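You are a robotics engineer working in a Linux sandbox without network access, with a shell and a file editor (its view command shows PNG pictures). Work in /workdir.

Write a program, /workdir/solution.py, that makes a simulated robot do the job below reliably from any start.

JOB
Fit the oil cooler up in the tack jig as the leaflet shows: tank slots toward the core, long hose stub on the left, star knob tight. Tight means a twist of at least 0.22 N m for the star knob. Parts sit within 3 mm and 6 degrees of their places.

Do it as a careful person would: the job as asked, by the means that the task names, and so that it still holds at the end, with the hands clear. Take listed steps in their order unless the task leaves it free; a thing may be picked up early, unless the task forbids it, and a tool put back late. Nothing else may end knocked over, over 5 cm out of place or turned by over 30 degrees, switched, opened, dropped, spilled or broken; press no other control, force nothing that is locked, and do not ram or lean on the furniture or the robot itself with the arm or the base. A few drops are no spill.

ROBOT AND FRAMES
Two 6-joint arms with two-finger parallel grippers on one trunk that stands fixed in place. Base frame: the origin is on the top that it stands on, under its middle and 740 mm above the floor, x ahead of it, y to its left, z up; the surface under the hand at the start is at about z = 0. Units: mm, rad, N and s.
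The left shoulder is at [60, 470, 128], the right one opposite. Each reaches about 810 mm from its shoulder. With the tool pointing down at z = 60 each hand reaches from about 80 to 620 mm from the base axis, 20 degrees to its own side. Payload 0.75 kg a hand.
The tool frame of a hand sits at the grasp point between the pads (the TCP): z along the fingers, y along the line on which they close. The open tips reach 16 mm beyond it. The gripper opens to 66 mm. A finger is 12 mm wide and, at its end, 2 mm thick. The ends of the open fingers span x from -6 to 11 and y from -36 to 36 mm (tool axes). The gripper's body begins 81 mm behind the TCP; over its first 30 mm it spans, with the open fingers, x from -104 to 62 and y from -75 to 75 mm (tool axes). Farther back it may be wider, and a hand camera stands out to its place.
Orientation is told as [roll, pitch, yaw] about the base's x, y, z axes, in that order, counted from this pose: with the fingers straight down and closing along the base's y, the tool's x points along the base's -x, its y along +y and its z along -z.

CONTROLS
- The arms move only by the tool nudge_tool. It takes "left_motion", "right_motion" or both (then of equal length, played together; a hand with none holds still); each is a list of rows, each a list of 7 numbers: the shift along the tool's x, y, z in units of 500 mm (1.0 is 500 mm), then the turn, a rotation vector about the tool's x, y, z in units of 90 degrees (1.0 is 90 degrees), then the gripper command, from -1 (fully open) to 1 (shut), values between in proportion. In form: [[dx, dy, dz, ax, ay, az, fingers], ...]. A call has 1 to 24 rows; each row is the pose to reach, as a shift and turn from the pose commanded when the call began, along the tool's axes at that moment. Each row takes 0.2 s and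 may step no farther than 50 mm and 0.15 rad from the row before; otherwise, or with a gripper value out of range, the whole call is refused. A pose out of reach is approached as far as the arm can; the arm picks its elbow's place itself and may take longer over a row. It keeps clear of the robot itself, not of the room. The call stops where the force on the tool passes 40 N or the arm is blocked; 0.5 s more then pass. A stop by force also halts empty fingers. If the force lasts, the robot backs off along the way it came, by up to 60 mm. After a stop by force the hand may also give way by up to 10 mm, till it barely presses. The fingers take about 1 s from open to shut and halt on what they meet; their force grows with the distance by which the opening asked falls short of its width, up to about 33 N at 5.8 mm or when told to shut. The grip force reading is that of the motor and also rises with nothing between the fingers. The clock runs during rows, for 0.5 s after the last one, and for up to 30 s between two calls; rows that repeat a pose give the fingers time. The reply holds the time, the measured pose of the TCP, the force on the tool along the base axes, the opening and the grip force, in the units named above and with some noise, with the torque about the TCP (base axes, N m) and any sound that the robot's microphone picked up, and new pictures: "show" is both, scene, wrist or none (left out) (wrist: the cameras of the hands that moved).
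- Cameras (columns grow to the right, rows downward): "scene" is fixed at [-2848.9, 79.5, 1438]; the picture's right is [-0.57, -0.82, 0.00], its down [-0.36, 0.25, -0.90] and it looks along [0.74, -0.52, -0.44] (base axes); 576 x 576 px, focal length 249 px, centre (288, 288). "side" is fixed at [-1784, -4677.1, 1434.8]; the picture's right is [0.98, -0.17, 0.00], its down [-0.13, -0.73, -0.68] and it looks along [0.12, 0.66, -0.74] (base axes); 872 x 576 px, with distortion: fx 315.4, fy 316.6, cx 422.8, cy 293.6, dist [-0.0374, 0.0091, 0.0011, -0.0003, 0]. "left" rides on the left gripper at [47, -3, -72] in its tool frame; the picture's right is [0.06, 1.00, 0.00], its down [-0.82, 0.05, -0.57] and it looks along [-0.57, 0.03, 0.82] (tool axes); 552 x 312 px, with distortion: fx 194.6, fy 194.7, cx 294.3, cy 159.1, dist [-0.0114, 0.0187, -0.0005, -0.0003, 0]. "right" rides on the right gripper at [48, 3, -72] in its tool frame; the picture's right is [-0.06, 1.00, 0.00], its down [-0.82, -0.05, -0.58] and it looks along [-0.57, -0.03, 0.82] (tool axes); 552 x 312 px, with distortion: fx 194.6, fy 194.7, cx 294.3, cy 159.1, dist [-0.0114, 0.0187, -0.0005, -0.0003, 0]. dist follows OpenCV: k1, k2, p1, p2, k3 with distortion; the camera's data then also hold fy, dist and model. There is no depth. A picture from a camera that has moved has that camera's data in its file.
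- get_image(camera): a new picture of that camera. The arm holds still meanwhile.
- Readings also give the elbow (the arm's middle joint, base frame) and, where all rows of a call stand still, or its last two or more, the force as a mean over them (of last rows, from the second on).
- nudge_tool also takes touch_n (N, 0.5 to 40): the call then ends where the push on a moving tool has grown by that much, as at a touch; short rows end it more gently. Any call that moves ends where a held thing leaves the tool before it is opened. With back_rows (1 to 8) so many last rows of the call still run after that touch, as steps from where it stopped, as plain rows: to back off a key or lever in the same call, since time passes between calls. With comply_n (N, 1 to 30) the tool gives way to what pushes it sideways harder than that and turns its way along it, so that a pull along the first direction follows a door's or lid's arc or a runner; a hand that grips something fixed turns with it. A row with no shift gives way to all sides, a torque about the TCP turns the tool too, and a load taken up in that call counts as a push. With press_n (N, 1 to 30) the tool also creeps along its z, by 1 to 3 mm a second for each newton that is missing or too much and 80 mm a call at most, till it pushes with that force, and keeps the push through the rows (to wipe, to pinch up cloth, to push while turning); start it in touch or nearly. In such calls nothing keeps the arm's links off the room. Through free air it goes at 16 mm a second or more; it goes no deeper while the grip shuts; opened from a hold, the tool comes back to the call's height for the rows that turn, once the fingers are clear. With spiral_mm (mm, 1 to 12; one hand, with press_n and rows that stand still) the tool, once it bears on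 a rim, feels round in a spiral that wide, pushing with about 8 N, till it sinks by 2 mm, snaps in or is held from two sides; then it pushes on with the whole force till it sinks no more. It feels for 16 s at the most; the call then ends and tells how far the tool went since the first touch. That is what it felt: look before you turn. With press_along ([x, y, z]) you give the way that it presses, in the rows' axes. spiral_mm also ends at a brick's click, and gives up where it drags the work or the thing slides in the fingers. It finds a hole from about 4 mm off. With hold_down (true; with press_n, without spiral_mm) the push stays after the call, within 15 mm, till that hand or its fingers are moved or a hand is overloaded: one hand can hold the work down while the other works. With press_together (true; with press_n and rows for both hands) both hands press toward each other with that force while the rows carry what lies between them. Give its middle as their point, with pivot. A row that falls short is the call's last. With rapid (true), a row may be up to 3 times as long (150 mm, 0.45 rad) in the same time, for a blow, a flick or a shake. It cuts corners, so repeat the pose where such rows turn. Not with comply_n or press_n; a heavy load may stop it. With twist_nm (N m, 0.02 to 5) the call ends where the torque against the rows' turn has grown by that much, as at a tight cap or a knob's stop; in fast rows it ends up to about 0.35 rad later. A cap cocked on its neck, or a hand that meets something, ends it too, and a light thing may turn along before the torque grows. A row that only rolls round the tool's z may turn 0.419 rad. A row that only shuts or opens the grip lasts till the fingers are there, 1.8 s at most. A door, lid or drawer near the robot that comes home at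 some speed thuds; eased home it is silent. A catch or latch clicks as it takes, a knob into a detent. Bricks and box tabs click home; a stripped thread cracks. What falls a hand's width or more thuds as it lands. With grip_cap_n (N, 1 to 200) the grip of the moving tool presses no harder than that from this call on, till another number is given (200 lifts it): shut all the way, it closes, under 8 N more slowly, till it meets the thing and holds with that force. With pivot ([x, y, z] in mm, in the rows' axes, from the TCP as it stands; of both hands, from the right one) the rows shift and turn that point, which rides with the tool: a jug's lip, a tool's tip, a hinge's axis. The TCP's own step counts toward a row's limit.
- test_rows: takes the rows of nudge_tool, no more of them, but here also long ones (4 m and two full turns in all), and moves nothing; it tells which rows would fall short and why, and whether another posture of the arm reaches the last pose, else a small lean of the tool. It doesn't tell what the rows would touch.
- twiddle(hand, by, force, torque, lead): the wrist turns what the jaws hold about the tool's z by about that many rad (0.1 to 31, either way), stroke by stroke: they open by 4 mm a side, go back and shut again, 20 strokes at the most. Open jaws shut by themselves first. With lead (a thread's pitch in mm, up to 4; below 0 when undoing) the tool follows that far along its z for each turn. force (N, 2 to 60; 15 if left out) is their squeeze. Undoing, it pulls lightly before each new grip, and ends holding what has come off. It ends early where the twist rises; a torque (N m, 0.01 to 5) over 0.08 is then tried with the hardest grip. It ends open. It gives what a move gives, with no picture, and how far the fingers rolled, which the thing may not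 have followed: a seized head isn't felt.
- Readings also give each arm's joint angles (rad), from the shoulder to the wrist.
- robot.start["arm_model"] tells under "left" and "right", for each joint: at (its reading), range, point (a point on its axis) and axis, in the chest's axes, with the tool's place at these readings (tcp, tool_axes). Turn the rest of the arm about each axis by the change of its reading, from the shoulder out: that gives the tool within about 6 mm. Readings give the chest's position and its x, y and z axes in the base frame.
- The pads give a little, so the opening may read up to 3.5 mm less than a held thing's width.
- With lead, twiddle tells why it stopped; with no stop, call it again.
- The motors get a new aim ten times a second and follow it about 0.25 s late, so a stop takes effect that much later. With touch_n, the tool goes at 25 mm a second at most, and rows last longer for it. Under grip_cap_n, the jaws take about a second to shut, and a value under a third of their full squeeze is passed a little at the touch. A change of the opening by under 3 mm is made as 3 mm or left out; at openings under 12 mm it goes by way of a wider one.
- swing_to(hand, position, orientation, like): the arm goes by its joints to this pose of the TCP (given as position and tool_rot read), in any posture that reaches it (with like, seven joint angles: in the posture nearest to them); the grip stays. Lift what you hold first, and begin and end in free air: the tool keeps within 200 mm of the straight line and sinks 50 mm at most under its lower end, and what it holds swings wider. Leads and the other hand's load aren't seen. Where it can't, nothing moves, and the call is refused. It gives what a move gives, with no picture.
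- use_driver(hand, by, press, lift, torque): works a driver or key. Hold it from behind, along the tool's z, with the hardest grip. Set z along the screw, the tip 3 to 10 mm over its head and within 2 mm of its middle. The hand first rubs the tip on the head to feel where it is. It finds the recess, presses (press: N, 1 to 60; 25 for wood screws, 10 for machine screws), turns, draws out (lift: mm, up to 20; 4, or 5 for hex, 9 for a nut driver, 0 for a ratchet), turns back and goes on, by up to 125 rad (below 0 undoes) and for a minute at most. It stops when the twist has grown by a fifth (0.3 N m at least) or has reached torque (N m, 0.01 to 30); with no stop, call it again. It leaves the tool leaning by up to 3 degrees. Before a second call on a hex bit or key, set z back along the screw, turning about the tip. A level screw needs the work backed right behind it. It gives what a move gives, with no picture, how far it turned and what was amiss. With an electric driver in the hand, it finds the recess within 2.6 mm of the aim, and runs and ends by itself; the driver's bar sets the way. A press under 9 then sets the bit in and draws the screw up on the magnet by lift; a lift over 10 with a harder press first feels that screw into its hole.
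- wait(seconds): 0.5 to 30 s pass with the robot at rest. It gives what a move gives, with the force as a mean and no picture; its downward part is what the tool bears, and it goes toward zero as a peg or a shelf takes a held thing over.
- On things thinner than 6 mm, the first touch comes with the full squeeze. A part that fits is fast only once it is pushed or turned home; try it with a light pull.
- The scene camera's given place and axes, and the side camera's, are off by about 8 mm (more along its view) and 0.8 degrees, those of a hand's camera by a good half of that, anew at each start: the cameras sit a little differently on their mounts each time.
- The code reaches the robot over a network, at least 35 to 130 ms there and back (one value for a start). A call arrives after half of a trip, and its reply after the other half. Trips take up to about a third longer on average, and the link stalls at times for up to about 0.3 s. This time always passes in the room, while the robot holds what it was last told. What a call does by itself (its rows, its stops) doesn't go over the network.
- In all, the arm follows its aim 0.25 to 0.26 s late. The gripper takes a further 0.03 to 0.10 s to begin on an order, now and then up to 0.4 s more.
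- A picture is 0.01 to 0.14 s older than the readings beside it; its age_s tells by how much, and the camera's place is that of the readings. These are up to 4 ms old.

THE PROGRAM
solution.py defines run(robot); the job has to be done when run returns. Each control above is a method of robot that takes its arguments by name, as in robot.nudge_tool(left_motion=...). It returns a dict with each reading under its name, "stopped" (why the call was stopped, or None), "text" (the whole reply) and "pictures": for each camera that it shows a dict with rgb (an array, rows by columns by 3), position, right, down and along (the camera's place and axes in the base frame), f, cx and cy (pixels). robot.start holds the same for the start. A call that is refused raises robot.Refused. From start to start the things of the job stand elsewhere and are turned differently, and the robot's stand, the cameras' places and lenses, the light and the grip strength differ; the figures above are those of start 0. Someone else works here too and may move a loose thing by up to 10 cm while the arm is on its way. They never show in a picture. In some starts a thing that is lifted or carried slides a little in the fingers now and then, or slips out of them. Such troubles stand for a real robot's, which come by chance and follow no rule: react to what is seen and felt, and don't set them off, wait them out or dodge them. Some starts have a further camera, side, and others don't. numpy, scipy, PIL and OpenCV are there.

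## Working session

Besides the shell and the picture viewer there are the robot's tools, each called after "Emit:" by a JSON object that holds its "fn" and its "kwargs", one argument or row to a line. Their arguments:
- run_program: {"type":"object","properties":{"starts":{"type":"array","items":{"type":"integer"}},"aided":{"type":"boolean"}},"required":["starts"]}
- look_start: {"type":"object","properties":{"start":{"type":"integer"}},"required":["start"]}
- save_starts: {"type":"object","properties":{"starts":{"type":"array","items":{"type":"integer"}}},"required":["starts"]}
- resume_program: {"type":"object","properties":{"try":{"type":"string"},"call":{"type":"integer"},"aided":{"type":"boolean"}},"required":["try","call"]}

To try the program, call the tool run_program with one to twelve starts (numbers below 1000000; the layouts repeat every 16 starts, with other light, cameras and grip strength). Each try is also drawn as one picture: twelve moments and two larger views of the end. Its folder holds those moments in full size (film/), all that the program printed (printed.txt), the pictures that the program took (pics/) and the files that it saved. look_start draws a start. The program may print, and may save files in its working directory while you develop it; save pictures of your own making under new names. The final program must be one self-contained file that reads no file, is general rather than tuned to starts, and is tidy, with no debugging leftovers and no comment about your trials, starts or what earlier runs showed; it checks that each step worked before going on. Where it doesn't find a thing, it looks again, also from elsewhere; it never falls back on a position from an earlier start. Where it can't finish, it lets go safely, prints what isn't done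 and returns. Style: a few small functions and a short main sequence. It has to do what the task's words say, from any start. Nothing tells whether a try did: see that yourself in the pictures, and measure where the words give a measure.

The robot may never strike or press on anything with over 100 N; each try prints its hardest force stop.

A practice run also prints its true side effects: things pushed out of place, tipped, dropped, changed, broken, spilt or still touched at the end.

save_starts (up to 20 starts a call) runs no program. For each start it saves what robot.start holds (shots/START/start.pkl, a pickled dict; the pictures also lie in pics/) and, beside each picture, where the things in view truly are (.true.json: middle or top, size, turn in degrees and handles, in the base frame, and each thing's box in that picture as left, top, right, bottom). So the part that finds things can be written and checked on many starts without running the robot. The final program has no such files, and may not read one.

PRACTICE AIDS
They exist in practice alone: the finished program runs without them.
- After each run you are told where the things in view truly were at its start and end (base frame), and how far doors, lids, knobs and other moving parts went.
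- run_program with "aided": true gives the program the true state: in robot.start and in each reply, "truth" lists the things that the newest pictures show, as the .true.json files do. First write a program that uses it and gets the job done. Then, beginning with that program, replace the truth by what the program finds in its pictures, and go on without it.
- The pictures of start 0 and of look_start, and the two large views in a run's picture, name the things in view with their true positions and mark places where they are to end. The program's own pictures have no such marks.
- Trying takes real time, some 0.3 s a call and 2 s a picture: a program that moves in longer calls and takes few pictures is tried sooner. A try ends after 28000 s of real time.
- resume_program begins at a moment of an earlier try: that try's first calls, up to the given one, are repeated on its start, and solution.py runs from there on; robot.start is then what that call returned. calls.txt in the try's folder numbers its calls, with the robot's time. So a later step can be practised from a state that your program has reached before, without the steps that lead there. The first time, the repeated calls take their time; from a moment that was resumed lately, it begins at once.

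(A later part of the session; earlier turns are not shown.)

```bash
cd /workdir && cat src/c_arm.py src/d_bench.py
```

```text
# ---------------------------------------------------------------- the arms

UPPER_ARM, ELBOW_LEAD, FOREARM, HAND = 305.94, np.arctan(0.2), 300.0, 199.7
JOINT_MIN = np.array([-2.7, -1.8, 0.38, -1.7, 0.1, -3.03])
JOINT_MAX = np.array([2.7, 1.21, 3.09, 1.7, 2.19, 3.03])
SLACK = np.array([2, 11, 7, 4, 6, 3]) / 1000        # how far friction holds each joint back
SAG = np.array([0, 17, 8, 0, 0, 0]) / 1000          # how far weight draws it on
FULL_OPENING = 66.0


def forward(shoulder, q):
    return (pose(shoulder) @ turn(2, q[0]) @ turn(1, q[1]) @ shift(60, 0, 300) @ turn(1, q[2] - np.pi / 2)
            @ shift(FOREARM) @ turn(0, q[3]) @ turn(1, q[4]) @ turn(0, q[5]) @ shift(HAND) @ turn(1, np.pi / 2))


def inverse(shoulder, T):
    wrist = T[:3, 3] - HAND * T[:3, 2] - shoulder
    span = min(norm(wrist), UPPER_ARM + FOREARM - 0.01)
    lead = np.arccos((UPPER_ARM ** 2 + span ** 2 - FOREARM ** 2) / (2 * UPPER_ARM * span))
    bend = np.arccos((span ** 2 - UPPER_ARM ** 2 - FOREARM ** 2) / (2 * UPPER_ARM * FOREARM))
    q = np.arctan2(wrist[1], wrist[0]), np.arctan2(norm(wrist[:2]), wrist[2]) - lead - ELBOW_LEAD, bend + ELBOW_LEAD
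    M = (turn(2, q[0]) @ turn(1, q[1] + q[2] - np.pi / 2)).T[:3, :3] @ T[:3, :3] @ turn(1, -np.pi / 2)[:3, :3]
    return np.r_[q, np.arctan2(M[1, 0], -M[2, 0]), np.arccos(M[0, 0].clip(-1, 1)), np.arctan2(M[0, 1], M[0, 2])]


def camera_pose(picture):
    axes = np.c_[picture["right"], picture["down"], picture["along"]]
    return pose(picture["position"], Rotation.from_matrix(axes).as_matrix())


class Arm:
    """One arm.  Its poses are true ones: the readings with the calibrated joint errors added."""

    def __init__(self, robot, side):
        self.robot, self.side = robot, side
        self.sign = 1 if side == "left" else -1
        self.shoulder = np.array([60.0, 470 * self.sign, 128])
        self.errors, self.trim, self.grip = np.zeros(6), -SAG, FULL_OPENING
        self.aim, self.wanted, self.load = self.read(robot.start), None, None
        self.mount = self.given_mount = inv(self.aim) @ camera_pose(robot.start["pictures"][side])

    def read(self, reply):
        axes = Rotation.from_euler("xyz", reply[self.side + "_tool_rot"]).as_matrix()
        reading = pose(reply[self.side + "_position"], axes) @ DOWN
        self.joints, self.opening = inverse(self.shoulder, reading), reply[self.side + "_grip_width"]
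        self.twist = reply[self.side + "_wrist_torque"][2]
        return reading

    def true(self, joints):
        return forward(self.shoulder, joints + self.errors)

    @property
    def tool(self):
        return self.true(self.joints)

    def solve(self, T):
        return inverse(self.shoulder, T) - self.errors

    def reaches(self, T, margin=0.1):
        q = self.solve(T)
        return (q > JOINT_MIN + margin).all() and (q < JOINT_MAX - margin).all()

    def look(self):
        """Takes a picture.  After settle, it also learns how far the joints have fallen short."""
        picture = self.robot.get_image(camera=self.side)["pictures"][self.side]
        self.joints = (self.joints + inverse(self.shoulder, camera_pose(picture) @ inv(self.given_mount))) / 2
        if self.wanted is not None:
            short, self.wanted = (self.wanted - self.joints).clip(-0.03, 0.03), None
            self.trim = self.trim + short - 0.4 * short.clip(-0.003, 0.003)
        return View(self, picture)

    def play(self, path, pace=1.0, **options):
        """Commands these joint angles one after the other.  Returns why the arm stopped short, or None."""
        poses, last, self.wanted = [], inverse(self.shoulder, self.aim), None
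        for q in path:
            course = [forward(self.shoulder, last + (q - last) * k) for k in np.linspace(0, 1, 9)]
            steps = np.array([offset(a, b) for a, b in zip(course, course[1:])])
            count = int(8 * max(norm(steps[:, :3], axis=1).max() / 45, norm(steps[:, 3:], axis=1).max() / 0.14) / pace) + 1
            poses += [forward(self.shoulder, last + (q - last) * (k + 1) / count) for k in range(count)]
            last = q
        for first in range(0, len(poses), 24):
            part = poses[first:first + 24]
            rows = [[*offset(self.aim, T) / np.repeat([500, np.pi / 2], 3), 1 - 2 * self.grip / FULL_OPENING] for T in part]
            reply = self.robot.nudge_tool(**{self.side + "_motion": np.array(rows).tolist()}, **options)
            reading = self.read(reply)
            self.aim = reading if reply["stopped"] else part[-1]
            if self.load and self.opening < self.load.kind.width - 7:
                raise Trouble("the %s is not in the hand" % self.load.kind.name)
            if reply["stopped"]:
                return reply["stopped"]
        return None

    def go(self, path):
        if self.play(path):
            raise Trouble("the %s arm met something on its way" % self.side)

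        self.grip = float(np.clip(opening, 0, FULL_OPENING))
        self.play([inverse(self.shoulder, self.aim)] * 5)

    def lead(self, T):
        """How far each joint's command has to be ahead while the tool sinks at T."""
        return SLACK * np.where(self.solve(T) - self.solve(shift(z=2) @ T) > -2e-4, 1, -1)

    def settle(self, T, way=()):
        """Comes down on T slowly, with every joint's slack taken up the same way."""
        q, lead = self.solve(T) + self.trim, self.lead(T)
        back = self.solve(shift(z=4) @ T) + self.trim - 0.003 * np.sign(lead)
        if not self.reaches(T, 0):
            raise Trouble("the %s arm does not reach far enough" % self.side)
        self.go([*way, *[back - 1.5 * lead] * 3, *np.linspace(back, q, 4) + lead, q + lead])
        self.wanted = self.solve(T)

    def sink(self, T, depth, step):
        """Goes straight down from T, step mm at a time.  It stops early where the hand no longer follows."""
        lead, done = self.trim + self.lead(T), 0
        for reach in np.linspace(0, depth, int(np.ceil(depth / step / 5)) + 1)[1:]:
            drops = [*np.linspace(done, reach, 6)[1:], reach]
            if self.play([self.solve(shift(z=-z) @ T) + lead for z in drops]) or self.tool[2, 3] > T[2, 3] - reach + 5:
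                return
            done = reach

    def rise(self, *heights):
        """Goes straight up through these heights above where the hand is; at height 0 it stops pressing."""
        start = self.tool
        self.go([self.solve(self.raised(start, start[2, 3] + z)) + self.trim for z in heights])

    def raised(self, T, z):
        """T at height z, drawn in toward the shoulder if it would be out of reach."""
        T = shift(z=z - T[2, 3]) @ T
        wrist = T[:3, 3] - HAND * T[:3, 2] - self.shoulder
        return shift(*wrist[:2] * min(0, np.sqrt(594 ** 2 - wrist[2] ** 2) / norm(wrist[:2]) - 1)) @ T

    def route(self, goal, obstacles):
        """The commands for the lowest way up, across and down to the goal that keeps the hand and its load clear."""
        start, points = self.tool, hand_points(max(self.grip, round(self.opening)))
        if self.load:
            points = np.vstack([points, self.load.shape.edges[:, :3], apply(self.load.pose, self.load.kind.shape.corners)])
        for margin, z in product((22, 2), np.arange(max(start[2, 3], goal[2, 3]), 345, 15)):
            up, down = ([self.solve(self.raised(T, h)) for h in np.linspace(T[2, 3], z, int((z - T[2, 3]) / 30) + 2)]
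                        for T in (start, goal))
            across = np.linspace(up[-1], down[-1], int(abs(up[-1] - down[-1]).max() / 0.05) + 2)
            if all(obstacles.gap(apply(self.true(q), points)) > margin for q in across):
                return [q + self.trim for q in [*up[1:], up[-1], *[down[-1]] * 2, *down[-2:0:-1]]]
        raise Trouble("there is no free way for the %s arm" % self.side)


# ---------------------------------------------------------------- what stands on the bench

SURVEY = [(200, -76, 280, 20, 10), (330, -72, 280, 20, -40), (480, -64, 230, 0, 0), (450, -45, 270, 0, -10),
          (400, -36, 270, 10, -30), (420, -25, 270, 10, 10), (350, -30, 270, 20, 40), (330, -12, 280, 20, -30),
          (180, -12, 280, 20, 0)]


def outlook(arm, radius, bearing, z, tilt, yaw):
    """A tool pose round the arm's shoulder; the angles are in degrees."""
    return (shift(*arm.shoulder[:2], z) @ turn(2, arm.sign * np.radians(bearing)) @ shift(radius)
            @ turn(2, arm.sign * np.radians(yaw)) @ turn(1, np.radians(tilt)) @ DOWN)


def root_information(fit, floor):
    """The matrix that weighs a pose's difference from a fit, which is trusted no better than floor."""
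    covariance = inv(fit.information / 4 + np.diag(np.repeat([1e-4, 10.0], 3))) + np.diag(np.repeat(floor, 3) ** 2)
    return np.linalg.cholesky(inv(covariance)).T


class Part:
    """A part with its pose.  A tank is not sure until it has been seen on which side its slots are."""

    def __init__(self, kind, T):
        self.kind, self.pose, self.sure = kind, T, kind is not TANK

    @property
    def shape(self):
        return self.kind.shape.at(self.pose)


class Bench:
    def __init__(self, robot):
        self.arms = [Arm(robot, "left"), Arm(robot, "right")]
        self.jig, self.leaflet, self.loose, self.fitted = None, Shape(), [], []
        self.sightings, self.mounts = [], {}

    def survey(self, arm, variation=0):
        """Pictures of the arm's side of the table; each variation takes them from other places."""
        views, change = [], np.multiply((-25, 4, 0, 0, 20), np.sin(2.2 * variation))
        for place in [*SURVEY[:-1] + change, SURVEY[-1]]:
            arm.go([arm.solve(outlook(arm, *place)) + arm.trim] * 3)
            views.append(arm.look())
        return views

    def find_mount(self, arm, views):
        """Where the camera sits on the hand, from the fingers in the mean of the pictures."""
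        mean = copy(views[0])
        mean.image, mean.camera = np.mean([view.image for view in views], 0), arm.given_mount
        mean.free = np.ones_like(mean.free)
        for spread in ((4, 4, 9), (2, 2, 4)):
            fit = sight(mean, finger_shape(mean.opening), [*spread, 0.005, 0.005, 0.005])
            mean.camera = fit.pose
        note('mount',arm.side,fit.quality,offset(arm.given_mount,fit.pose)) #D
        arm.mount, self.mounts[arm] = fit.pose, (fit.pose, root_information(fit, (0.15, 0.001)))
        for view in views:
            view.update()

    def find_jig(self, views):
        """The jig's pose as one arm's views have it, with each view's true camera pose for that jig."""
        guesses = candidates({12: cv2.GaussianBlur(edge_plan(views, 12), (0, 0), 2)}, JIG, np.radians(np.arange(0, 360, 4)), 3)
        best = None
        for _, T in guesses:
            near = sorted(views, key=lambda view: -view.visible(JIG, T, Shape())[3].sum())[:4]
            fits = [sight(view, JIG.at(T), np.repeat([8, 0.025], 3)) for view in near]
            worth = sum(fit.seen * fit.quality ** 2 for fit in fits)
            note('  jig?',T[:2,3],round(worth),np.array([f.quality for f in fits])) #D
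            if best is None or worth > best[0]:
                best = worth, T, zip(near, fits)
        self.jig = best[1]
        for view, fit in best[2]:
            self.note_sighting(view, fit)

    def note_sighting(self, view, fit):
        if fit.quality > 0.38 and fit.seen > 80:
            self.sightings.append((view.arm, view.joints, inv(self.jig) @ fit.pose, root_information(fit, (0.7, 0.002))))

    def calibrate(self):
        """Finds the joints' errors, the cameras' mounts and the jig's place that explain all sightings of the jig."""
        def misfit(x):
            self.jig, priors = shift(*x[:2]) @ turn(2, x[2]), []
            for arm, values in zip(self.arms, x[3:].reshape(2, 12)):
                mount, root = self.mounts[arm]
                arm.errors, arm.mount = values[:6], mount @ motion(values[6:])
                priors += [values[:6] / 0.04, root @ values[6:]]
            return np.array(priors + [root @ offset(self.jig @ camera, arm.true(joints) @ arm.mount)
                                      for arm, joints, camera, root in self.sightings])

        x = np.r_[self.jig[:2, 3], np.arctan2(self.jig[1, 0], self.jig[0, 0]),
                  np.ravel([[arm.errors, offset(self.mounts[arm][0], arm.mount)] for arm in self.arms])]
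        for tolerance in (50, 10, 4, 4):
            error = misfit(x)
            weight = np.repeat(1 / np.hypot(1, norm(error, axis=1) / tolerance), 6)
            slopes = np.array([(misfit(x + step) - error).ravel() / 1e-5 for step in 1e-5 * np.eye(len(x))]).T
            x = x - np.linalg.lstsq(slopes * weight[:, None], error.ravel() * weight, rcond=None)[0]
        r=misfit(x) #D
        misfit(x)
        note('cal',self.jig[:2,3],np.degrees(x[2]).round(2),norm(r,axis=1).round(1),[(a.errors*1000).round() for a in self.arms],*[offset(self.mounts[a][0], a.mount)*[1,1,1,1e3,1e3,1e3] for a in self.arms]) #D

    def get_bearings(self):
        for arm in self.arms:
            arm.go([arm.solve(outlook(arm, *SURVEY[-1])) + arm.trim])
        views = []
        for arm in self.arms:
            own = self.survey(arm)
            self.find_mount(arm, own)
            self.find_jig(own)
            views += own
        self.calibrate()
        self.sightings = []
        for view in views:
            view.update()
            self.note_sighting(view, sight(view, JIG.at(self.jig), np.repeat([2, 0.005], 3)))
        self.calibrate()
        for view in views:
            view.update()
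        return views

    @property
    def work(self):
        """The jig with all that is fitted in it."""
        return JIG.at(self.jig) + union(part.shape for part in self.fitted)

    def things(self, but=None):
        return self.work + self.leaflet + ROBOT + union(part.shape for part in self.loose if part is not but)

    def find_leaflet(self, views):
        for score, T in candidates({0: edge_plan(views, 0)}, LEAFLET, np.radians(np.arange(-40, 41, 2)), 1):
            if score > 0.6 and apart(T, self.jig) > 200:
                self.leaflet = LEAFLET.at(T)

    def find_parts(self, views, kinds):
        """Adds the parts of these kinds that the views show on the table, the clearest first."""
        plans, found = {z: edge_plan(views, z) for kind in kinds for z in kind.levels}, []
        for kind in {kind.name: kind for kind in kinds}.values():
            step = 4 / norm(kind.shape.edges[:, :2], axis=1).max()
            yaws = np.arange(0, 2 * np.pi / kind.turns, step if kind.turns < 12 else 1)
            found += [(score, kind, T) for score, T in candidates({z: plans[z] for z in kind.levels}, kind.shape, yaws, 6)]
        wanted = [kind.name for kind in kinds]
        for score, kind, T in sorted(found, key=lambda entry: -entry[0]):
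            middle = apply(T, kind.shape.edges[:, :3] * (0.6, 0.6, 0.5))
            if kind.name in wanted and score > 0.36 and self.things().gap(middle) > 0:
                self.loose.append(Part(kind, refine(views, kind.shape, T, T, (3, 3, 0.01, 1e-4, 1e-4, 0.1)).pose))
                wanted.remove(kind.name)
                note('found',kind.name,score,T[:2,3]) #D
```

```bash
cd /workdir && cat src/e_plan.py src/g_main.py
```

```text
# ---------------------------------------------------------------- choosing the hand and the grip

# spin: a turn that leaves the part alike.  grip: the tool's pose on the part.  goal: where the part is set down.
Plan = namedtuple("Plan", "cost arm part spin grip goal")
PLAY = 14.0         # by how much the fingers open wider than the part
RELAY = 40          # the cost of setting a part down and taking it again


def grip_pose(kind, side=0.0, tilt=0.0, along=0.0):
    """The tool's pose in the part's frame.  With no side turn, the camera is toward the part's x."""
    return (shift(kind.grip[0] + along, 0, kind.grip[1] + abs(tilt) / 15) @ turn(2, np.pi + side)
            @ turn(1, np.radians(tilt)) @ DOWN @ shift(-PAD, 0, -TIP))


def lift_for(kind):
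    """How far above its grip the hand has its fingertips well clear of the part."""
    return kind.levels[-1] - kind.grip[1] + 20


def descent_cost(arm, T, rise, opening, obstacles):
    """How awkward it is for the hand to come down to T: cramped, stretched or wound up."""
    poses, points, q = [shift(z=z) @ T for z in np.linspace(0, rise, 3)], hand_points(opening), arm.solve(T)
    if not all(map(arm.reaches, poses)) or apply(T, points)[:, 2].min() < -1:
        return np.inf
    gap = min(obstacles.gap(apply(P, points)) for P in poses)
    tilt = np.degrees(np.arccos(min(-T[2, 2], 1)))
    return 30 / gap + 30 * max(1.1 - q[2], 0) + abs(q[5]) + tilt / 2 if gap > 2 else np.inf


def pick_cost(arm, kind, T, obstacles):
    return descent_cost(arm, T, lift_for(kind), kind.width + PLAY + 3, obstacles)


def seat_grips(bench, kind, seat):
    """The hands and grips with which a part of this kind can be set on the seat, each with its cost."""
    tilts, places = (0,) if kind is KNOB else (0, -12, 12), (24, -24) if kind is CORE else (0,)
    grips, obstacles = [grip_pose(kind, 0, *choice) for choice in product(tilts, places)], bench.things()
    options = [(2 * descent_cost(arm, seat @ grip, kind.depth + 20, kind.width + 6, obstacles), arm, grip)
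               for arm, grip in product(bench.arms, grips)]
    return sorted((option for option in options if option[0] < np.inf), key=lambda option: option[0])


def direct_plans(part, seat, grips, obstacles):
    for (cost, arm, grip), k in product(grips, range(part.kind.turns)):
        spin = turn(2, 2 * np.pi * k / part.kind.turns)
        cost += pick_cost(arm, part.kind, part.pose @ spin @ grip, obstacles) + apart(part.pose, seat) / 30
        if cost < np.inf:
            yield Plan(cost, arm, part, spin, grip, seat)


def free_spots(bench, arm, kind, grip, obstacles, near):
    """The poses beside the jig in which the hand can set a part down, the nearest first."""
    spots = [bench.jig @ shift(x, y) for x in (-130, -95, 140, 175, 210) for y in np.arange(-240, 241, 40)]
    for spot, k in product(sorted(spots, key=lambda spot: sum(apart(spot, T) for T in near)), range(8)):
        T = spot @ turn(2, k * np.pi / 4)
        if (arm.reaches(shift(z=70) @ T @ grip) and abs(arm.solve(T @ grip)[5]) < 2.5
                and obstacles.gap(apply(T, kind.shape.edges[:, :3])) > 25
                and pick_cost(arm, kind, T @ grip, obstacles) < np.inf):
            yield T


def relay_plans(bench, part, seat, grips):
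    """The way to set the part down on a free spot from which it can be taken straight to the seat."""
    kind, obstacles = part.kind, bench.things(part)
    sides = max(kind.turns, 2 if kind is CORE or kind is STRAP else 4)
    holds = [grip_pose(kind, 2 * np.pi * k / sides, tilt) for k in range(sides) for tilt in (0, -15, 15, -28, 28, -40, 40)]
    picks = [(pick_cost(arm, kind, part.pose @ grip, obstacles), arm, grip) for arm, grip in product(bench.arms, holds)]
    for cost, arm, grip in sorted((pick for pick in picks if pick[0] < np.inf), key=lambda pick: pick[0]):
        for T in free_spots(bench, arm, kind, grip, obstacles, (part.pose, seat)):
            if any(plan.cost < grips[0][0] + 25 for plan in direct_plans(Part(kind, T), seat, grips[:3], obstacles)):
                return [Plan(cost + grips[0][0] + RELAY, arm, part, np.eye(4), grip, T)]
    return []


def choose(bench, kind, seat):
    """The cheapest way to bring a part of this kind to the seat, or else to a spot on the way."""
    grips, parts = seat_grips(bench, kind, seat), [part for part in bench.loose if part.kind is kind]
    plans = [plan for part in parts for plan in direct_plans(part, seat, grips, bench.things(part))]
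    if grips and all(plan.cost > grips[0][0] + RELAY for plan in plans):
        plans += [plan for part in parts for plan in relay_plans(bench, part, seat, grips)]
    if not plans:
        raise Trouble("no hand can take the " + kind.name)
    return min(plans, key=lambda plan: plan.cost)


# ---------------------------------------------------------------- the job

# The leaflet's steps: each part with its seat's place and turn on the jig.
STEPS = [(FOOT, 0, 112, 12, 90), (FOOT, 0, -112, 12, -90), (CORE, 0, 0, 12, 90),
         (TANK, 0, 99, 16, 90), (TANK, 0, -99, 16, -90), (LID, 0, 99, 86, 90), (LID, 0, -99, 86, -90),
         (STUB, 0, 99, 90, 90), (BOSS, 0, -99, 90, -90), (STRAP, 33, 0, 98, 0), (KNOB, 42, 0, 108, 90)]


def next_seat(bench):
    """The seat of the next part.  A lid, stub or boss goes where the part under it truly is."""
    kind, x, y, z, yaw = STEPS[len(bench.fitted)]
    seat = bench.jig @ shift(x, y, z) @ turn(2, np.radians(yaw))
    if kind is LID or kind is STUB or kind is BOSS:
        below = bench.fitted[-2]
        seat[:2, 3] = (below.pose @ shift(z=below.kind.levels[-1]))[:2, 3]
    return seat


def look_round(bench, variation):
    """Finds all the loose parts anew."""
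    for arm in bench.arms:
        park(bench, arm)
        arm.grip = FULL_OPENING
    views, bench.loose = [view for arm in bench.arms for view in bench.survey(arm, variation)], []
    bench.find_parts(views, [step[0] for step in STEPS[len(bench.fitted):]])


def fit_part(bench, kind):
    """Takes a part of this kind, by way of a free spot if need be, and fits it."""
    seat = next_seat(bench)
    for tank in [part for part in bench.loose if part.kind is kind and not part.sure]:
        read_slots(bench, tank)
    for _ in range(3):
        plan = choose(bench, kind, seat @ shift(z=THREAD * (kind is KNOB)))
        note('PLAN',kind.name,plan.arm.side,plan.cost,'tilt %.0f'%np.degrees(np.arcsin(-plan.grip[2,0])),plan.goal[:3,3]) #D
        take(bench, plan)
        if plan.goal[2, 3] > 0:
            break
        put_down(bench, plan.arm, plan.goal)
    else:
        raise Trouble("no hand can bring the %s to the jig" % kind.name)
    part = Part(kind, insert(bench, plan.arm, plan.goal))
    if kind is KNOB:
        part.pose = screw_down(plan.arm, part)
        part.pose[:3, 3] = seat[:3, 3]
        plan.arm.rise(10, 20, 35, 35, 35)
    else:
        let_go(plan.arm)
    inspect(bench, plan.arm, part, seat)
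    bench.fitted.append(part)


def clear_hands(bench):
    """Sets down what a hand still holds and lifts the open hands away."""
    for arm in bench.arms:
        if arm.load and arm.opening > arm.load.kind.width - 7:
            spots = free_spots(bench, arm, arm.load.kind, inv(arm.load.pose), bench.things(), [arm.tool])
            put_down(bench, arm, next(spots))
        arm.load = None
        if arm.grip == 0:
            arm.set_grip(arm.opening + 9)
        park(bench, arm)


def run(robot):
    bench, troubles = Bench(robot), 0
    views = bench.get_bearings()
    bench.find_leaflet(views)
    bench.find_parts(views, [step[0] for step in STEPS])
    while len(bench.fitted) < len(STEPS) and troubles < 8:
        try:
            fit_part(bench, STEPS[len(bench.fitted)][0])
        except Trouble as trouble:
            print("Looking again, as %s." % trouble)
            note('TROUBLE',trouble) #D
            troubles += 1
            clear_hands(bench)
            look_round(bench, troubles - 1)
    clear_hands(bench)
    left = [step[0].name for step in STEPS[len(bench.fitted):]]
    print("Not done: %s." % ", ".join(left) if left else "The oil cooler is fitted up and the star knob is tight.")
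```

```bash
cd /workdir && cat src/f_actions.py; cat build.py devtail.py x_all.py sm.py mv.py
```

```text
# ---------------------------------------------------------------- taking and setting down

# How far a pose may be from the one that is expected.
ON_TABLE = 4, 4, 2, 0.008, 0.008, 0.08
IN_HAND = 2.5, 0.5, 2.5, 0.01, 0.05, 0.015
SLID = 7, 0.7, 7, 0.015, 0.2, 0.03
IN_SEAT = 1, 1, 1, 0.01, 0.01, 0.02
CAMERA = 2, 2, 2, 0.006, 0.006, 0.006
HOVER = 5.0
PITCH, THREAD, TIGHT = 1.25, 7.5, 0.45      # the knob's thread, its length, and the twist as the wrist reads it


def level(T):
    """The pose that stands flat on the table under T."""
    return shift(*T[:2, 3]) @ turn(2, np.arctan2(T[1, 0], T[0, 0]))


def find(view, kind, expected, spread, others=Shape()):
    """A part's fit near the expected pose.  A round part keeps the turn that it had."""
    fit = locate([view], kind.shape, expected, spread, others)
    return fit._replace(pose=fit.pose @ turn(2, -offset(expected, fit.pose)[5] * (kind.turns > 6)))


def park(bench, arm):
    home = outlook(arm, *SURVEY[-1])
    if apart(arm.tool, home) > 40:
        arm.go(arm.route(home, bench.things()) + [arm.solve(home) + arm.trim])


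def travel(bench, arm, T):
    park(bench, bench.arms[arm is bench.arms[0]])
    arm.settle(T, arm.route(T, bench.things()))


def spot(bench, view, part):
    """Checks that a loose part lies where it was seen, and corrects its pose."""
    fit = find(view, part.kind, part.pose, ON_TABLE, bench.things(part))
    note('spot',part.kind.name,view.arm.side,'q',fit.quality,round(fit.seen),'moved',dg(offset(part.pose,fit.pose)),'at',fit.pose[:3,3],true_pose(fit.pose)) #D
    shown(view,(part.kind.shape,fit.pose,bench.things(part))) #D
    if fit.quality < 0.3 or apart(fit.pose, part.pose) > 10:
        raise Trouble("the %s is not where it was seen" % part.kind.name)
    part.pose = fit.pose


def stripes(view, T, x, bottom):
    """How strongly a tank's wall at x shows the slots' stripes, from this height up."""
    y, z = np.meshgrid(np.arange(-9, 10, 3.0), np.arange(bottom, 62, 1.5))
    profile = np.log(view.sample(view.pixels(apply(T, np.dstack([np.full_like(y, x), y, z])))).mean((1, 2)) + 10)
    profile -= np.polyval(np.polyfit(z[:, 0], profile, 2), z[:, 0])
    return abs(np.mean(np.exp(2j * np.pi * z[:, 0] / 12) * profile))


def read_slots(bench, tank):
    """Looks at a tank's near wall and into it at its far wall, and turns its model so that the slots are at -x."""
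    arm = min(bench.arms, key=lambda arm: norm(arm.shoulder - tank.pose[:3, 3]))
    tank.pose = tank.pose @ turn(2, np.pi * (apply(inv(tank.pose), arm.shoulder)[0] < 0))
    arm.grip = FULL_OPENING
    travel(bench, arm, arm.raised(level(tank.pose) @ shift(55) @ turn(2, np.pi) @ DOWN, 130))
    view = arm.look()
    spot(bench, view, tank)
    near, far = stripes(view, tank.pose, 18.3, 14), stripes(view, tank.pose, -15.3, 38)
    tank.pose, tank.sure = tank.pose @ turn(2, np.pi * (near > far)), True
    note('SLOTS',near,far,'yaw',np.degrees(np.arctan2(tank.pose[1,0],tank.pose[0,0])),true_pose(tank.pose)) #D


def take(bench, plan):
    arm, part, kind = plan.arm, plan.part, plan.part.kind
    part.pose, arm.grip = part.pose @ plan.spin, kind.width + PLAY
    rise = shift(z=lift_for(kind))
    travel(bench, arm, rise @ part.pose @ plan.grip)
    for _ in range(3):
        spot(bench, arm.look(), part)
        note('  err',dg(offset(rise@part.pose@plan.grip,arm.tool)),'trim',(arm.trim*1000).round()) #D
        if norm(offset(rise @ part.pose @ plan.grip, arm.tool)[:3]) < 2.5:
            break
        arm.settle(rise @ part.pose @ plan.grip)
    arm.sink(rise @ part.pose @ plan.grip, lift_for(kind), 4)
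    note('  down err',dg(offset(part.pose@plan.grip,arm.tool))) #D
    if arm.tool[2, 3] > (part.pose @ plan.grip)[2, 3] + 4:
        raise Trouble("the fingers do not get down beside the " + kind.name)
    arm.set_grip(0)
    note('  width',arm.opening,kind.width) #D
    if not -5 < arm.opening - kind.width < 2:
        raise Trouble("the fingers did not close on the " + kind.name)
    bench.loose.remove(part)
    part.pose, arm.load = inv(arm.tool) @ part.pose, part


def check_load(arm):
    """Takes a picture and finds in it how the part sits in the hand."""
    view, load = arm.look(), arm.load
    fit = find(view, load.kind, arm.tool @ load.pose, IN_HAND)
    slid = find(view, load.kind, arm.tool @ load.pose, SLID)
    note('  held q',fit.quality,slid.quality,round(fit.seen),dg(offset(arm.tool@load.pose,(slid if slid.quality>fit.quality+.08 else fit).pose)),'w',arm.opening) #D
    load.pose = inv(arm.tool) @ (slid if slid.quality > fit.quality + 0.08 else fit).pose
    return view


def observe(bench, arm):
    """The held part's true pose, from a picture of it and of the jig."""
    view = check_load(arm)
    scene = sight(view, bench.work, CAMERA, arm.load.shape.at(arm.tool))
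    NOTES[-1]+=' scene q %.2f %d %s'%(scene.quality,scene.seen,dg(offset(arm.tool,scene.pose@inv(arm.mount)))) #D
    shown(view,(arm.load.kind.shape,arm.tool@arm.load.pose),(bench.work,view.camera@inv(scene.pose),arm.load.shape.at(arm.tool))) #D
    est(bench,arm.load.kind,scene.pose@inv(arm.mount)@arm.load.pose) #D
    return scene.pose @ inv(arm.mount) @ arm.load.pose


def let_go(arm):
    kind, arm.load = arm.load.kind, None
    arm.rise(-1, -1)
    arm.set_grip(kind.width + 9)
    arm.rise(10, 20, *[lift_for(kind) + 5] * 3)


def put_down(bench, arm, T):
    part, above = arm.load, shift(z=12) @ T
    travel(bench, arm, above @ inv(part.pose))
    check_load(arm)
    arm.settle(above @ inv(part.pose))
    arm.sink(above @ inv(part.pose), 15, 3.2)
    part.pose = level(arm.tool @ part.pose)
    bench.loose.append(part)
    let_go(arm)


def align(bench, arm, seen, target):
    """Moves the held part, which was seen at this pose, to the target.  Returns the hand's pose for that."""
    for _ in range(5):
        arm.settle(arm.tool @ arm.load.pose @ inv(seen) @ target @ inv(arm.load.pose))
        seen = observe(bench, arm)
        error = offset(target, seen)
        note('align',arm.load.kind.name,dg(error),'trim',(arm.trim*1000).round()) #D
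        if norm(error[:2]) < 0.9 and abs(error[2]) < 2.5 and norm(error[3:]) < 0.025:
            break
    return arm.tool @ arm.load.pose @ inv(seen) @ target @ inv(arm.load.pose)


def insert(bench, arm, seat):
    """Sets the held part into its seat and returns its pose there."""
    kind = arm.load.kind
    height = kind.depth + HOVER
    travel(bench, arm, seat @ shift(12 * (kind is TANK), 0, height + 10) @ inv(arm.load.pose))
    seen = observe(bench, arm)
    for aside in ((0, 0), (0, 0), (0.8, 0), (-0.8, 0), (0, 0.8), (0, -0.8)):
        arm.sink(align(bench, arm, seen, seat @ shift(*aside, height)), height + 3.5, 2.6)
        seen = observe(bench, arm)
        error = offset(seat, seen)
        note('SEATED',kind.name,dg(error),true_pose(seen)) #D
        if error[2] < 1.8 and norm(error[:2]) < 2.5:
            return seen
        height = error[2] + HOVER
    raise Trouble("the %s does not go into its seat" % kind.name)


def inspect(bench, arm, part, seat):
    """Checks that the part has stayed in its seat, and corrects its pose."""
    view = arm.look()
    view.camera = sight(view, bench.work, CAMERA, part.shape).pose
    fit = find(view, part.kind, part.pose, IN_SEAT, bench.work)
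    error = offset(seat, fit.pose)
    note('FINAL',part.kind.name,'q',fit.quality,dg(error),true_pose(fit.pose)) #D
    shown(view,(part.kind.shape,fit.pose,bench.work),(bench.work,np.eye(4),part.kind.shape.at(fit.pose))) #D
    if fit.quality < 0.2 or norm(error[:3]) > 3.5 or norm(error[3:5]) > 0.07:
        raise Trouble("the %s has not stayed in its seat" % part.kind.name)
    part.pose = fit.pose


def screw_down(arm, knob):
    """Turns the knob, which the hand holds on the stud, stroke by stroke till it is tight.  Returns its pose."""
    held = inv(arm.tool) @ knob.pose
    start, roll, turned, arm.load = arm.tool @ shift(z=held[2, 3] - TIP - KNOB.grip[1]), arm.joints[5], 0, None

    def at(angle):
        drop = min(PITCH * turned / (2 * np.pi) + 1.5, THREAD)
        return np.r_[(arm.solve(shift(z=-drop) @ start) + arm.trim)[:5], angle]

    arm.play([at(roll)])
    for _ in range(14):
        stopped = arm.play([at(2.6)], 1.6, twist_nm=0.15)
        for _ in range(25 * bool(stopped)):
            if arm.twist < TIGHT and arm.joints[5] < 2.9:
                arm.play([at(inverse(arm.shoulder, arm.aim)[5] + 0.04)] * 2)
                note('   tighten',arm.joints[5],arm.twist) #D
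        turned += arm.joints[5] - roll
        note('turned',turned,bool(stopped),'twist',arm.twist,'w',arm.opening,arm.tool[:3,3],true_pose(arm.tool)) #D
        tight, roll = arm.twist >= TIGHT, arm.joints[5]
        arm.play([at(roll)])
        T = arm.tool @ held
        arm.set_grip(58)
        if tight:
            return T
        roll -= np.pi / 3 * ((roll + 2.7) // (np.pi / 3))
        arm.play([at(roll)], 2.5)
        arm.set_grip(0)
    raise Trouble("the star knob does not get tight")
import glob,sys
src=''.join(open(f).read() for f in sorted(glob.glob('/workdir/src/*.py')))
open('/workdir/prog.py','w').write(src)
blob=''
if len(sys.argv)>2:
    import pickle,base64,zlib
    blob='BLOB=%r\n'%base64.b64encode(zlib.compress(pickle.dumps(pickle.load(open(glob.glob('/workdir/runs/%s*/states.pkl'%sys.argv[2])[0],'rb'))[int(sys.argv[3])])))
if len(sys.argv)>1:
    if sys.argv[1]=='final': open('/workdir/solution.py','w').write(''.join(l for l in src.splitlines(True) if not l.rstrip().endswith('#D')))
    else: open('/workdir/solution.py','w').write(src+'\n\n'+open('/workdir/devtail.py').read()+blob+open(sys.argv[1]).read())
import pickle,time,traceback,os
np.set_printoptions(suppress=True,linewidth=200,precision=2)
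LOG=[]
class Spy:
    def __init__(s,r): s.r=r;s.start=r.start;s.Refused=r.Refused;LOG.append(('start',{},s.slim(r.start)))
    def slim(s,o): return {k:({c:p for c,p in v.items() if c in('left','right')} if k=='pictures' and v else v) for k,v in o.items()}
    def __getattr__(s,n):
        f=getattr(s.r,n)
        def g(**k):
            o=f(**k);LOG.append((n,k,s.slim(o)))
            extra=[l for l in o['text'].split('\n') if l and not l.startswith(('t:','left_','right_','chest','left joints','right joints','head pan','truth'))]
            if (extra and n!='get_image') or o['stopped']: note('   [%d %s]'%(len(LOG)-1,n),o['stopped'],extra)
            return o
        return g
def shown(view,*items):
    im=cv2.resize(view.image.clip(0,255).astype(np.uint8)[...,::-1],None,fx=2,fy=2,interpolation=cv2.INTER_CUBIC)
    for k,it in enumerate(items):
        _,uv,_,_=view.visible(it[0],it[1],it[2] if len(it)>2 else Shape())
        for u in (uv+.5)*2-.5: cv2.circle(im,(int(u[0]*16),int(u[1]*16)),10,[(0,255,0),(255,0,255),(255,255,0),(0,255,255)][k%4],-1,cv2.LINE_8,4)
    cv2.imwrite('v%03d.jpg'%(len(LOG)-1),im)
_note=note
def note(*a): _note('#%d'%(len(LOG)-1),*a)
def true_pose(T):
    t=LOG[-1][2].get('truth') or []
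    t=t['things'] if isinstance(t,dict) else t
    if not t: return ''
    t=min(t,key=lambda t:norm(np.array(t['centre'][:2])-T[:2,3]));return (t['name'],t['centre'],t['yaw'])
def dev(f):
    def run(robot):
        try: f(Spy(robot))
        except Exception: traceback.print_exc(file=__import__('sys').stdout)
        finally:
            pickle.dump(LOG,open('log.pkl','wb'));open('notes.txt','w').write('\n'.join(NOTES)+'\n')
            print('t',LOG[-1][2].get('t'),'calls',len(LOG),'cpu %.0f'%time.process_time())
    return run
def restore(robot,blob):
    import base64,zlib
    d=pickle.loads(zlib.decompress(base64.b64decode(blob)));b=Bench.__new__(Bench);b.arms=[]
    for x in d['arms']:
        a=Arm.__new__(Arm);a.__dict__.update(x);a.robot=robot;b.arms.append(a)
    K={k.name:k for k in(FOOT,CORE,TANK,LID,STUB,BOSS,STRAP,KNOB)}
    def part(n,T,r): p=Part(K[n],T);p.sure=r;return p
    b.jig=d['jig'];b.leaflet=Shape(*d['leaflet']);b.loose=[part(*p) for p in d['loose']];b.fitted=[part(*p) for p in d['fitted']]
    return b
def est(b,kind,T):
    t=LOG[-1][2].get('truth') or []
    if not t: return
    J=shift(248.5,50) if b.jig[0,3]>225 else shift(198.5,100);T=J@inv(b.jig)@T@shift(z=kind.levels[-1]/2)
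    t=min(t,key=lambda t:norm(np.array(t['centre'])-T[:3,3]));NOTES[-1]+=' EST %s %s'%(kind.name.split()[-1],(T[:3,:3].T@(T[:3,3]-t['centre'])).round(1))
run=dev(run)
import sys,glob,re,numpy as np
# summary of runs
for run in sorted(sum([glob.glob('/workdir/runs/%s*'%a) for a in sys.argv[1:]],[])):
    try:L=open(run+'/notes.txt').read().split('\n')
    except Exception as e: print(run,e);continue
    out=[];al=se=0
    for l in L:
        w=l.split()
        if len(w)<2:continue
        if w[1]=='align':al+=1
        elif w[1]=='SEATED':se+=1
        elif w[1]=='PLAN' and l.rstrip().endswith(' 0.  ]') :out.append('~')
        elif w[1]=='FINAL':
            m=re.search(r'FINAL (.*) q (\S+) \[(.*?)\]',l);e=np.array(m[3].split(),float)
            out.append('%s%d/%d(%.1f)'%(m[1].split()[-1][:4],al,se,np.linalg.norm(e[:3])));al=se=0
        elif w[1]=='TROUBLE':out.append('\n   !!'+l+'\n  ')
        elif 'nudge_tool]' in l and 'torque grew' not in l:out.append('\n   '+l[:170]+'\n  ')
    print(run.split('/')[-1],*out)
import sys,cv2,glob,numpy as np
# mv.py run n1 n2 ... : montage of the annotated views, cropped to the middle
run=glob.glob('/workdir/runs/%s*'%sys.argv[1])[0];full='f' in sys.argv
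ims=[]
for n in sys.argv[2:]:
    if n=='f':continue
    im=cv2.imread('%s/v%03d.jpg'%(run,int(n)));im=im if full else im[0:540,260:900].copy()
    cv2.putText(im,n,(5,20),0,0.7,(0,255,255),2);ims.append(im)
c=1 if len(ims)==1 else 2 if len(ims)<5 else 3
while len(ims)%c:ims.append(ims[0]*0)
M=np.vstack([np.hstack(ims[i:i+c]) for i in range(0,len(ims),c)])
if M.shape[1]>1500:M=cv2.resize(M,None,fx=1500/M.shape[1],fy=1500/M.shape[1],interpolation=cv2.INTER_AREA)
cv2.imwrite('/workdir/tmp/m.png',M)
```

```bash
cd /workdir && ls runs/ | tail -30 && python3 sm.py 015 && cat t8.py t5.py t6.py crop.py && ls runs/015_start2 | head -30
```

```text
002_start1
003_start0
004_start0
004_start3
005_start3
006_start3
007_start3
009_start15
010_start17
010_start22
010_start5
010_start8
010_start9
011_start1
012_start1
013_start1
014_start1
015_start10
015_start2
015_start4
015_start5
015_start6
015_start7
015_start10 plat2/1(0.8) ~ 
   !!#69 TROUBLE there is no free way for the right arm
   ~ 
   !!#123 TROUBLE the fingers did not close on the foot plate
   ~ 
   !!#169 TROUBLE the fingers did not close on the foot plate
   ~ 
   !!#215 TROUBLE the fingers did not close on the foot plate
   ~ 
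   !!#261 TROUBLE the fingers did not close on the foot plate
   ~ 
   !!#302 TROUBLE the foot plate is not where it was seen
   plat1/1(0.6) core6/3(1.7) tank7/3(1.0) tank3/1(1.0) lid2/1(1.7) lid5/2(0.9) 
   !!#510 TROUBLE there is no free way for the left arm
   stub1/1(1.4) boss1/1(1.0) ~ stra2/1(0.6) ~ knob3/2(3.3) 
   !!#721 TROUBLE the star knob has not stayed in its seat
  
015_start2 plat1/1(0.8) 
   !!#69 TROUBLE the fingers do not get down beside the foot plate
   plat2/1(0.4) core2/1(2.8) tank2/1(1.1) ~ tank2/1(1.4) lid3/1(1.0) lid2/1(0.9) stub1/1(0.6) boss1/1(0.8) ~ 
   !!#311 TROUBLE there is no free way for the left arm
   
   !!#347 TROUBLE there is no free way for the left arm
   
   !!#383 TROUBLE there is no free way for the left arm
   
   !!#419 TROUBLE there is no free way for the left arm
   
   !!#455 TROUBLE there is no free way for the left arm
   
   !!#491 TROUBLE there is no free way for the left arm
   
   !!#527 TROUBLE there is no free way for the left arm
  
015_start4 plat3/1(1.3) plat1/1(0.6) core2/1(1.0) tank1/1(1.0) 
   #135    [135 nudge_tool] stopped in row 6 (right hand): the held thing left the tool; the commanded pose is now the measured one ['stopped in row 6 (right hand): the held
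   
   !!#135 TROUBLE the tank is not in the hand
   tank1/1(0.7) 
   !!#253 TROUBLE the lid does not go into its seat
   lid20/7(0.9) lid2/1(0.8) stub1/1(0.9) boss2/1(0.6) ~ 
   !!#396 TROUBLE there is no free way for the left arm
   
   !!#432 TROUBLE there is no free way for the left arm
   
   !!#468 TROUBLE there is no free way for the left arm
   
   !!#504 TROUBLE there is no free way for the left arm
   
   !!#540 TROUBLE there is no free way for the left arm
   
   !!#576 TROUBLE there is no free way for the left arm
  
015_start5 plat2/1(0.2) plat2/1(1.1) core1/1(1.7) tank5/1(0.8) tank3/1(1.5) lid1/1(0.9) ~ lid1/1(1.2) stub2/1(0.3) 
   !!#242 TROUBLE the short boss is not where it was seen
   boss1/1(1.2) ~ 
   !!#318 TROUBLE the fingers do not get down beside the strap
   stra2/1(0.2) ~ 
   #572    [572 nudge_tool] stopped in row 6 (left hand): the held thing left the tool; the commanded pose is now the measured one ['stopped in row 6 (left hand): the held t
   
   #602    [602 nudge_tool] stopped in row 10 (left hand): the held thing left the tool; the commanded pose is now the measured one ['stopped in row 10 (left hand): the held
   
   #632    [632 nudge_tool] stopped in row 10 (left hand): the held thing left the tool; the commanded pose is now the measured one ['stopped in row 10 (left hand): the held
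   
   #752    [752 nudge_tool] stopped in row 15 (left hand): the held thing left the tool; the commanded pose is now the measured one ['stopped in row 15 (left hand): the held
   
   #812    [812 nudge_tool] stopped in row 10 (left hand): the held thing left the tool; the commanded pose is now the measured one ['stopped in row 10 (left hand): the held
   
   #867    [867 nudge_tool] stopped in row 2 (left hand): the held thing left the tool; the commanded pose is now the measured one ['stopped in row 2 (left hand): the held t
   
   !!#871 TROUBLE the star knob does not get tight
   
   !!#909 TROUBLE no hand can take the star knob
   
   !!#945 TROUBLE no hand can take the star knob
   
   !!#981 TROUBLE no hand can take the star knob
   
   !!#1017 TROUBLE no hand can take the star knob
   
   !!#1053 TROUBLE no hand can take the star knob
  
015_start6 plat2/1(1.0) plat2/1(0.6) core4/3(2.4) tank3/1(1.4) tank1/1(1.0) lid1/1(0.4) lid5/1(2.1) stub1/1(0.6) boss2/1(0.6) ~ 
   !!#252 TROUBLE there is no free way for the right arm
   ~ 
   !!#302 TROUBLE there is no free way for the right arm
   ~ 
   !!#354 TROUBLE there is no free way for the right arm
   ~ 
   !!#404 TROUBLE there is no free way for the right arm
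   ~ 
   !!#456 TROUBLE there is no free way for the right arm
   ~ 
   !!#508 TROUBLE there is no free way for the right arm
   ~ 
   !!#560 TROUBLE there is no free way for the right arm
   ~ 
   !!#612 TROUBLE there is no free way for the right arm
  
015_start7 plat1/1(0.9) plat1/1(0.3) core2/1(1.3) tank1/1(1.3) 
   #136    [136 nudge_tool] stopped in row 5 (right hand): the held thing left the tool; the commanded pose is now the measured one ['stopped in row 5 (right hand): the held
   
   !!#136 TROUBLE the tank is not in the hand
   tank1/1(0.5) 
   #196    [196 nudge_tool] None ['left hand out of reach, approached as far as the arm can: row 3 (row 3: joint 5 at its end (1 is at the shoulder); short by 8.0 mm and 0.0
   
   !!#198 TROUBLE the lid is not where it was seen
   
   #199    [199 nudge_tool] None ['left hand out of reach, approached as far as the arm can: row 4 (row 4: joint 5 at its end (1 is at the shoulder); short by 39.0 mm and 0.
   
   #200    [200 nudge_tool] None ['left hand out of reach, approached as far as the arm can: row 1 (row 1: joint 5 at its end (1 is at the shoulder); short by 32.0 mm and 0.
   
   #201    [201 nudge_tool] None ['left hand out of reach, approached as far as the arm can: row 1 (row 1: joint 5 at its end (1 is at the shoulder); short by 32.0 mm and 0.
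   
   !!#236 TROUBLE there is no free way for the left arm
   
   #237    [237 nudge_tool] stopped in row 6 (left hand): the force on the tool passed its limit at 40 N (the readings are from after the stop); the commanded pose is now th
  
# replays a run with its own code and stores the bench state before each take
import sys,importlib.util,glob,pickle,os
sys.path.insert(0,'/workdir')
from dv import Replay
run=glob.glob('/workdir/runs/%s*'%sys.argv[1])[0]
sp=importlib.util.spec_from_file_location('sol',run+'/solution.py');m=importlib.util.module_from_spec(sp);sp.loader.exec_module(m)
os.chdir('/workdir/tmp');S={}
def state(b): return dict(arms=[{k:v for k,v in a.__dict__.items() if k!='robot'} for a in b.arms],jig=b.jig,leaflet=(b.leaflet.edges,b.leaflet.solids),loose=[(p.kind.name,p.pose,p.sure) for p in b.loose],fitted=[(p.kind.name,p.pose,p.sure) for p in b.fitted])
old=m.choose
def choose(b,*a):
    S[len(m.LOG)-1]=pickle.loads(pickle.dumps(state(b)));return old(b,*a)
m.choose=choose;m.shown=lambda *a:0
m.run(Replay(sys.argv[1]));pickle.dump(S,open(run+'/states.pkl','wb'));print(list(S))
from dv import *
KINDS={'core':CORE,'strap':STRAP,'foot plate':FOOT,'tank':TANK,'lid':LID,'hose stub':STUB,'boss':BOSS,'star knob':KNOB}
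def S(x,y,z,a): return shift(x,y,z)@turn(2,np.radians(a))
STEPS=[(FOOT,S(0,112,12,90)),(FOOT,S(0,-112,12,-90)),(CORE,S(0,0,12,90)),(TANK,S(0,99,16,90)),(TANK,S(0,-99,16,-90)),(LID,S(0,99,86,90)),(LID,S(0,-99,86,-90)),(STUB,S(0,99,90,90)),(BOSS,S(0,-99,90,-90)),(STRAP,S(33,0,98,0)),(KNOB,S(42,0,115.5,90))]
EXTRA={3:[('lid',170,250,0)]}
for s in map(int,sys.argv[1:]):
    r=R();r.start=pickle.load(open(f'shots/{s}/start.pkl','rb'));b=Bench(r);T=things(s)
    j=[t for t in T if t['name']=='tack jig'];b.jig=shift(j[0]['centre'][0]-22.5,j[0]['centre'][1])
    for t in T:
        if t['name']=='leaflet': b.leaflet=LEAFLET.at(shift(*t['centre'][:2])@turn(2,np.radians(t['yaw']+90))@shift(-93))
    b.loose=[Part(KINDS[k],X) for k,X in truth(s)];out=[];t0=time.time()
    for kind,seat in STEPS:
        seat=b.jig@seat;o=kind.name.split()[-1][:4] if kind is not FOOT else 'foot'
        if any(p.kind is kind for p in b.loose):
          for i in range(3):
            try:p=choose(b,kind,seat)
            except Trouble as e: o+=' FAIL(%d)'%len(seat_grips(b,kind,seat));break
            tilt=np.degrees(np.arcsin(-p.grip[2,0]));o+=':'+p.arm.side[0]+'%d'%p.cost+('%+d'%round(tilt) if abs(tilt)>1 else '')
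            if p.goal is seat: b.loose.remove(p.part);break
            p.part.pose=p.goal;o+='(%d,%d)'%tuple(p.goal[:2,3])
        else:o+=' n/a'
        b.fitted.append(Part(kind,seat));out.append(o)
    print(s,*out,'%.0fs'%(time.time()-t0))
from dv import *
def commands(log):
    """yields (index, side, [joint commands], reading joints, t)"""
    r=R();r.start=log[0][2];A={s:Arm(r,s) for s in('left','right')}
    for i,(n,k,o) in enumerate(log):
        if n=='nudge_tool':
            s='left' if 'left_motion' in k else 'right';a=A[s]
            P=[a.aim@motion(np.array(row[:6])*np.repeat([500,np.pi/2],3)) for row in k[s+'_motion']]
            rd=a.read(o);a.aim=rd if o['stopped'] else P[-1]
            j=np.array(o[s+'_joint angles'] if s+'_joint angles' in o else o[s+'_joint_angles'])
            yield i,s,np.array([inverse(a.shoulder,T) for T in P]),a.joints.copy(),j,o
if __name__=='__main__':
    log=load(sys.argv[1]);prev={}
    print([k for k in log[1][2]])
    for i,s,C,q,j,o in commands(log):
        if int(sys.argv[2])<=i<=int(sys.argv[3]):
            p=prev[s];f=lambda x:' '.join('%4d'%v for v in (x*1000).round())
            print(i,s[0],len(C),'back-prev',f(C[-4]-p) if len(C)>3 else '','| cmd-prev',f(C[-1]-p),'| moved',f(q-p),'| cmd-q',f(C[-1]-q))
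        prev[s]=q
import sys,cv2,glob,numpy as np,pickle
# crop.py run x0 x1 y0 y1 scale n... raw crops with gamma
run=glob.glob('/workdir/runs/%s*'%sys.argv[1])[0];x0,x1,y0,y1,sc=map(int,sys.argv[2:7]);log=pickle.load(open(run+'/log.pkl','rb'));ims=[]
for n in sys.argv[7:]:
    if n[0]=='v': im=cv2.resize(cv2.imread('%s/v%03d.jpg'%(run,int(n[1:])))[2*y0:2*y1,2*x0:2*x1],None,fx=sc/2,fy=sc/2,interpolation=cv2.INTER_CUBIC)
    else:
        im=list(log[int(n)][2]['pictures'].values())[0]['rgb'][y0:y1,x0:x1,::-1]
        im=cv2.resize((255*(im/max(np.percentile(im,99),1)).clip(0,1)**.6).astype(np.uint8),None,fx=sc,fy=sc,interpolation=cv2.INTER_CUBIC)
    cv2.putText(im,n,(5,20),0,0.7,(0,255,255),2);ims.append(im)
c=max(1,1500//ims[0].shape[1]);c=min(c,len(ims))
while len(ims)%c:ims.append(ims[0]*0)
cv2.imwrite('/workdir/tmp/m.png',np.vstack([np.hstack(ims[i:i+c]) for i in range(0,len(ims),c)]))
calls.txt
film
film.png
log.pkl
notes.txt
pics
printed.txt
solution.py
v041.jpg
v043.jpg
v049.jpg
v051.jpg
v054.jpg
v058.jpg
v062.jpg
v064.jpg
v066.jpg
v110.jpg
v116.jpg
v118.jpg
v120.jpg
v123.jpg
v127.jpg
v130.jpg
v132.jpg
v138.jpg
v140.jpg
v142.jpg
v146.jpg
v150.jpg
```

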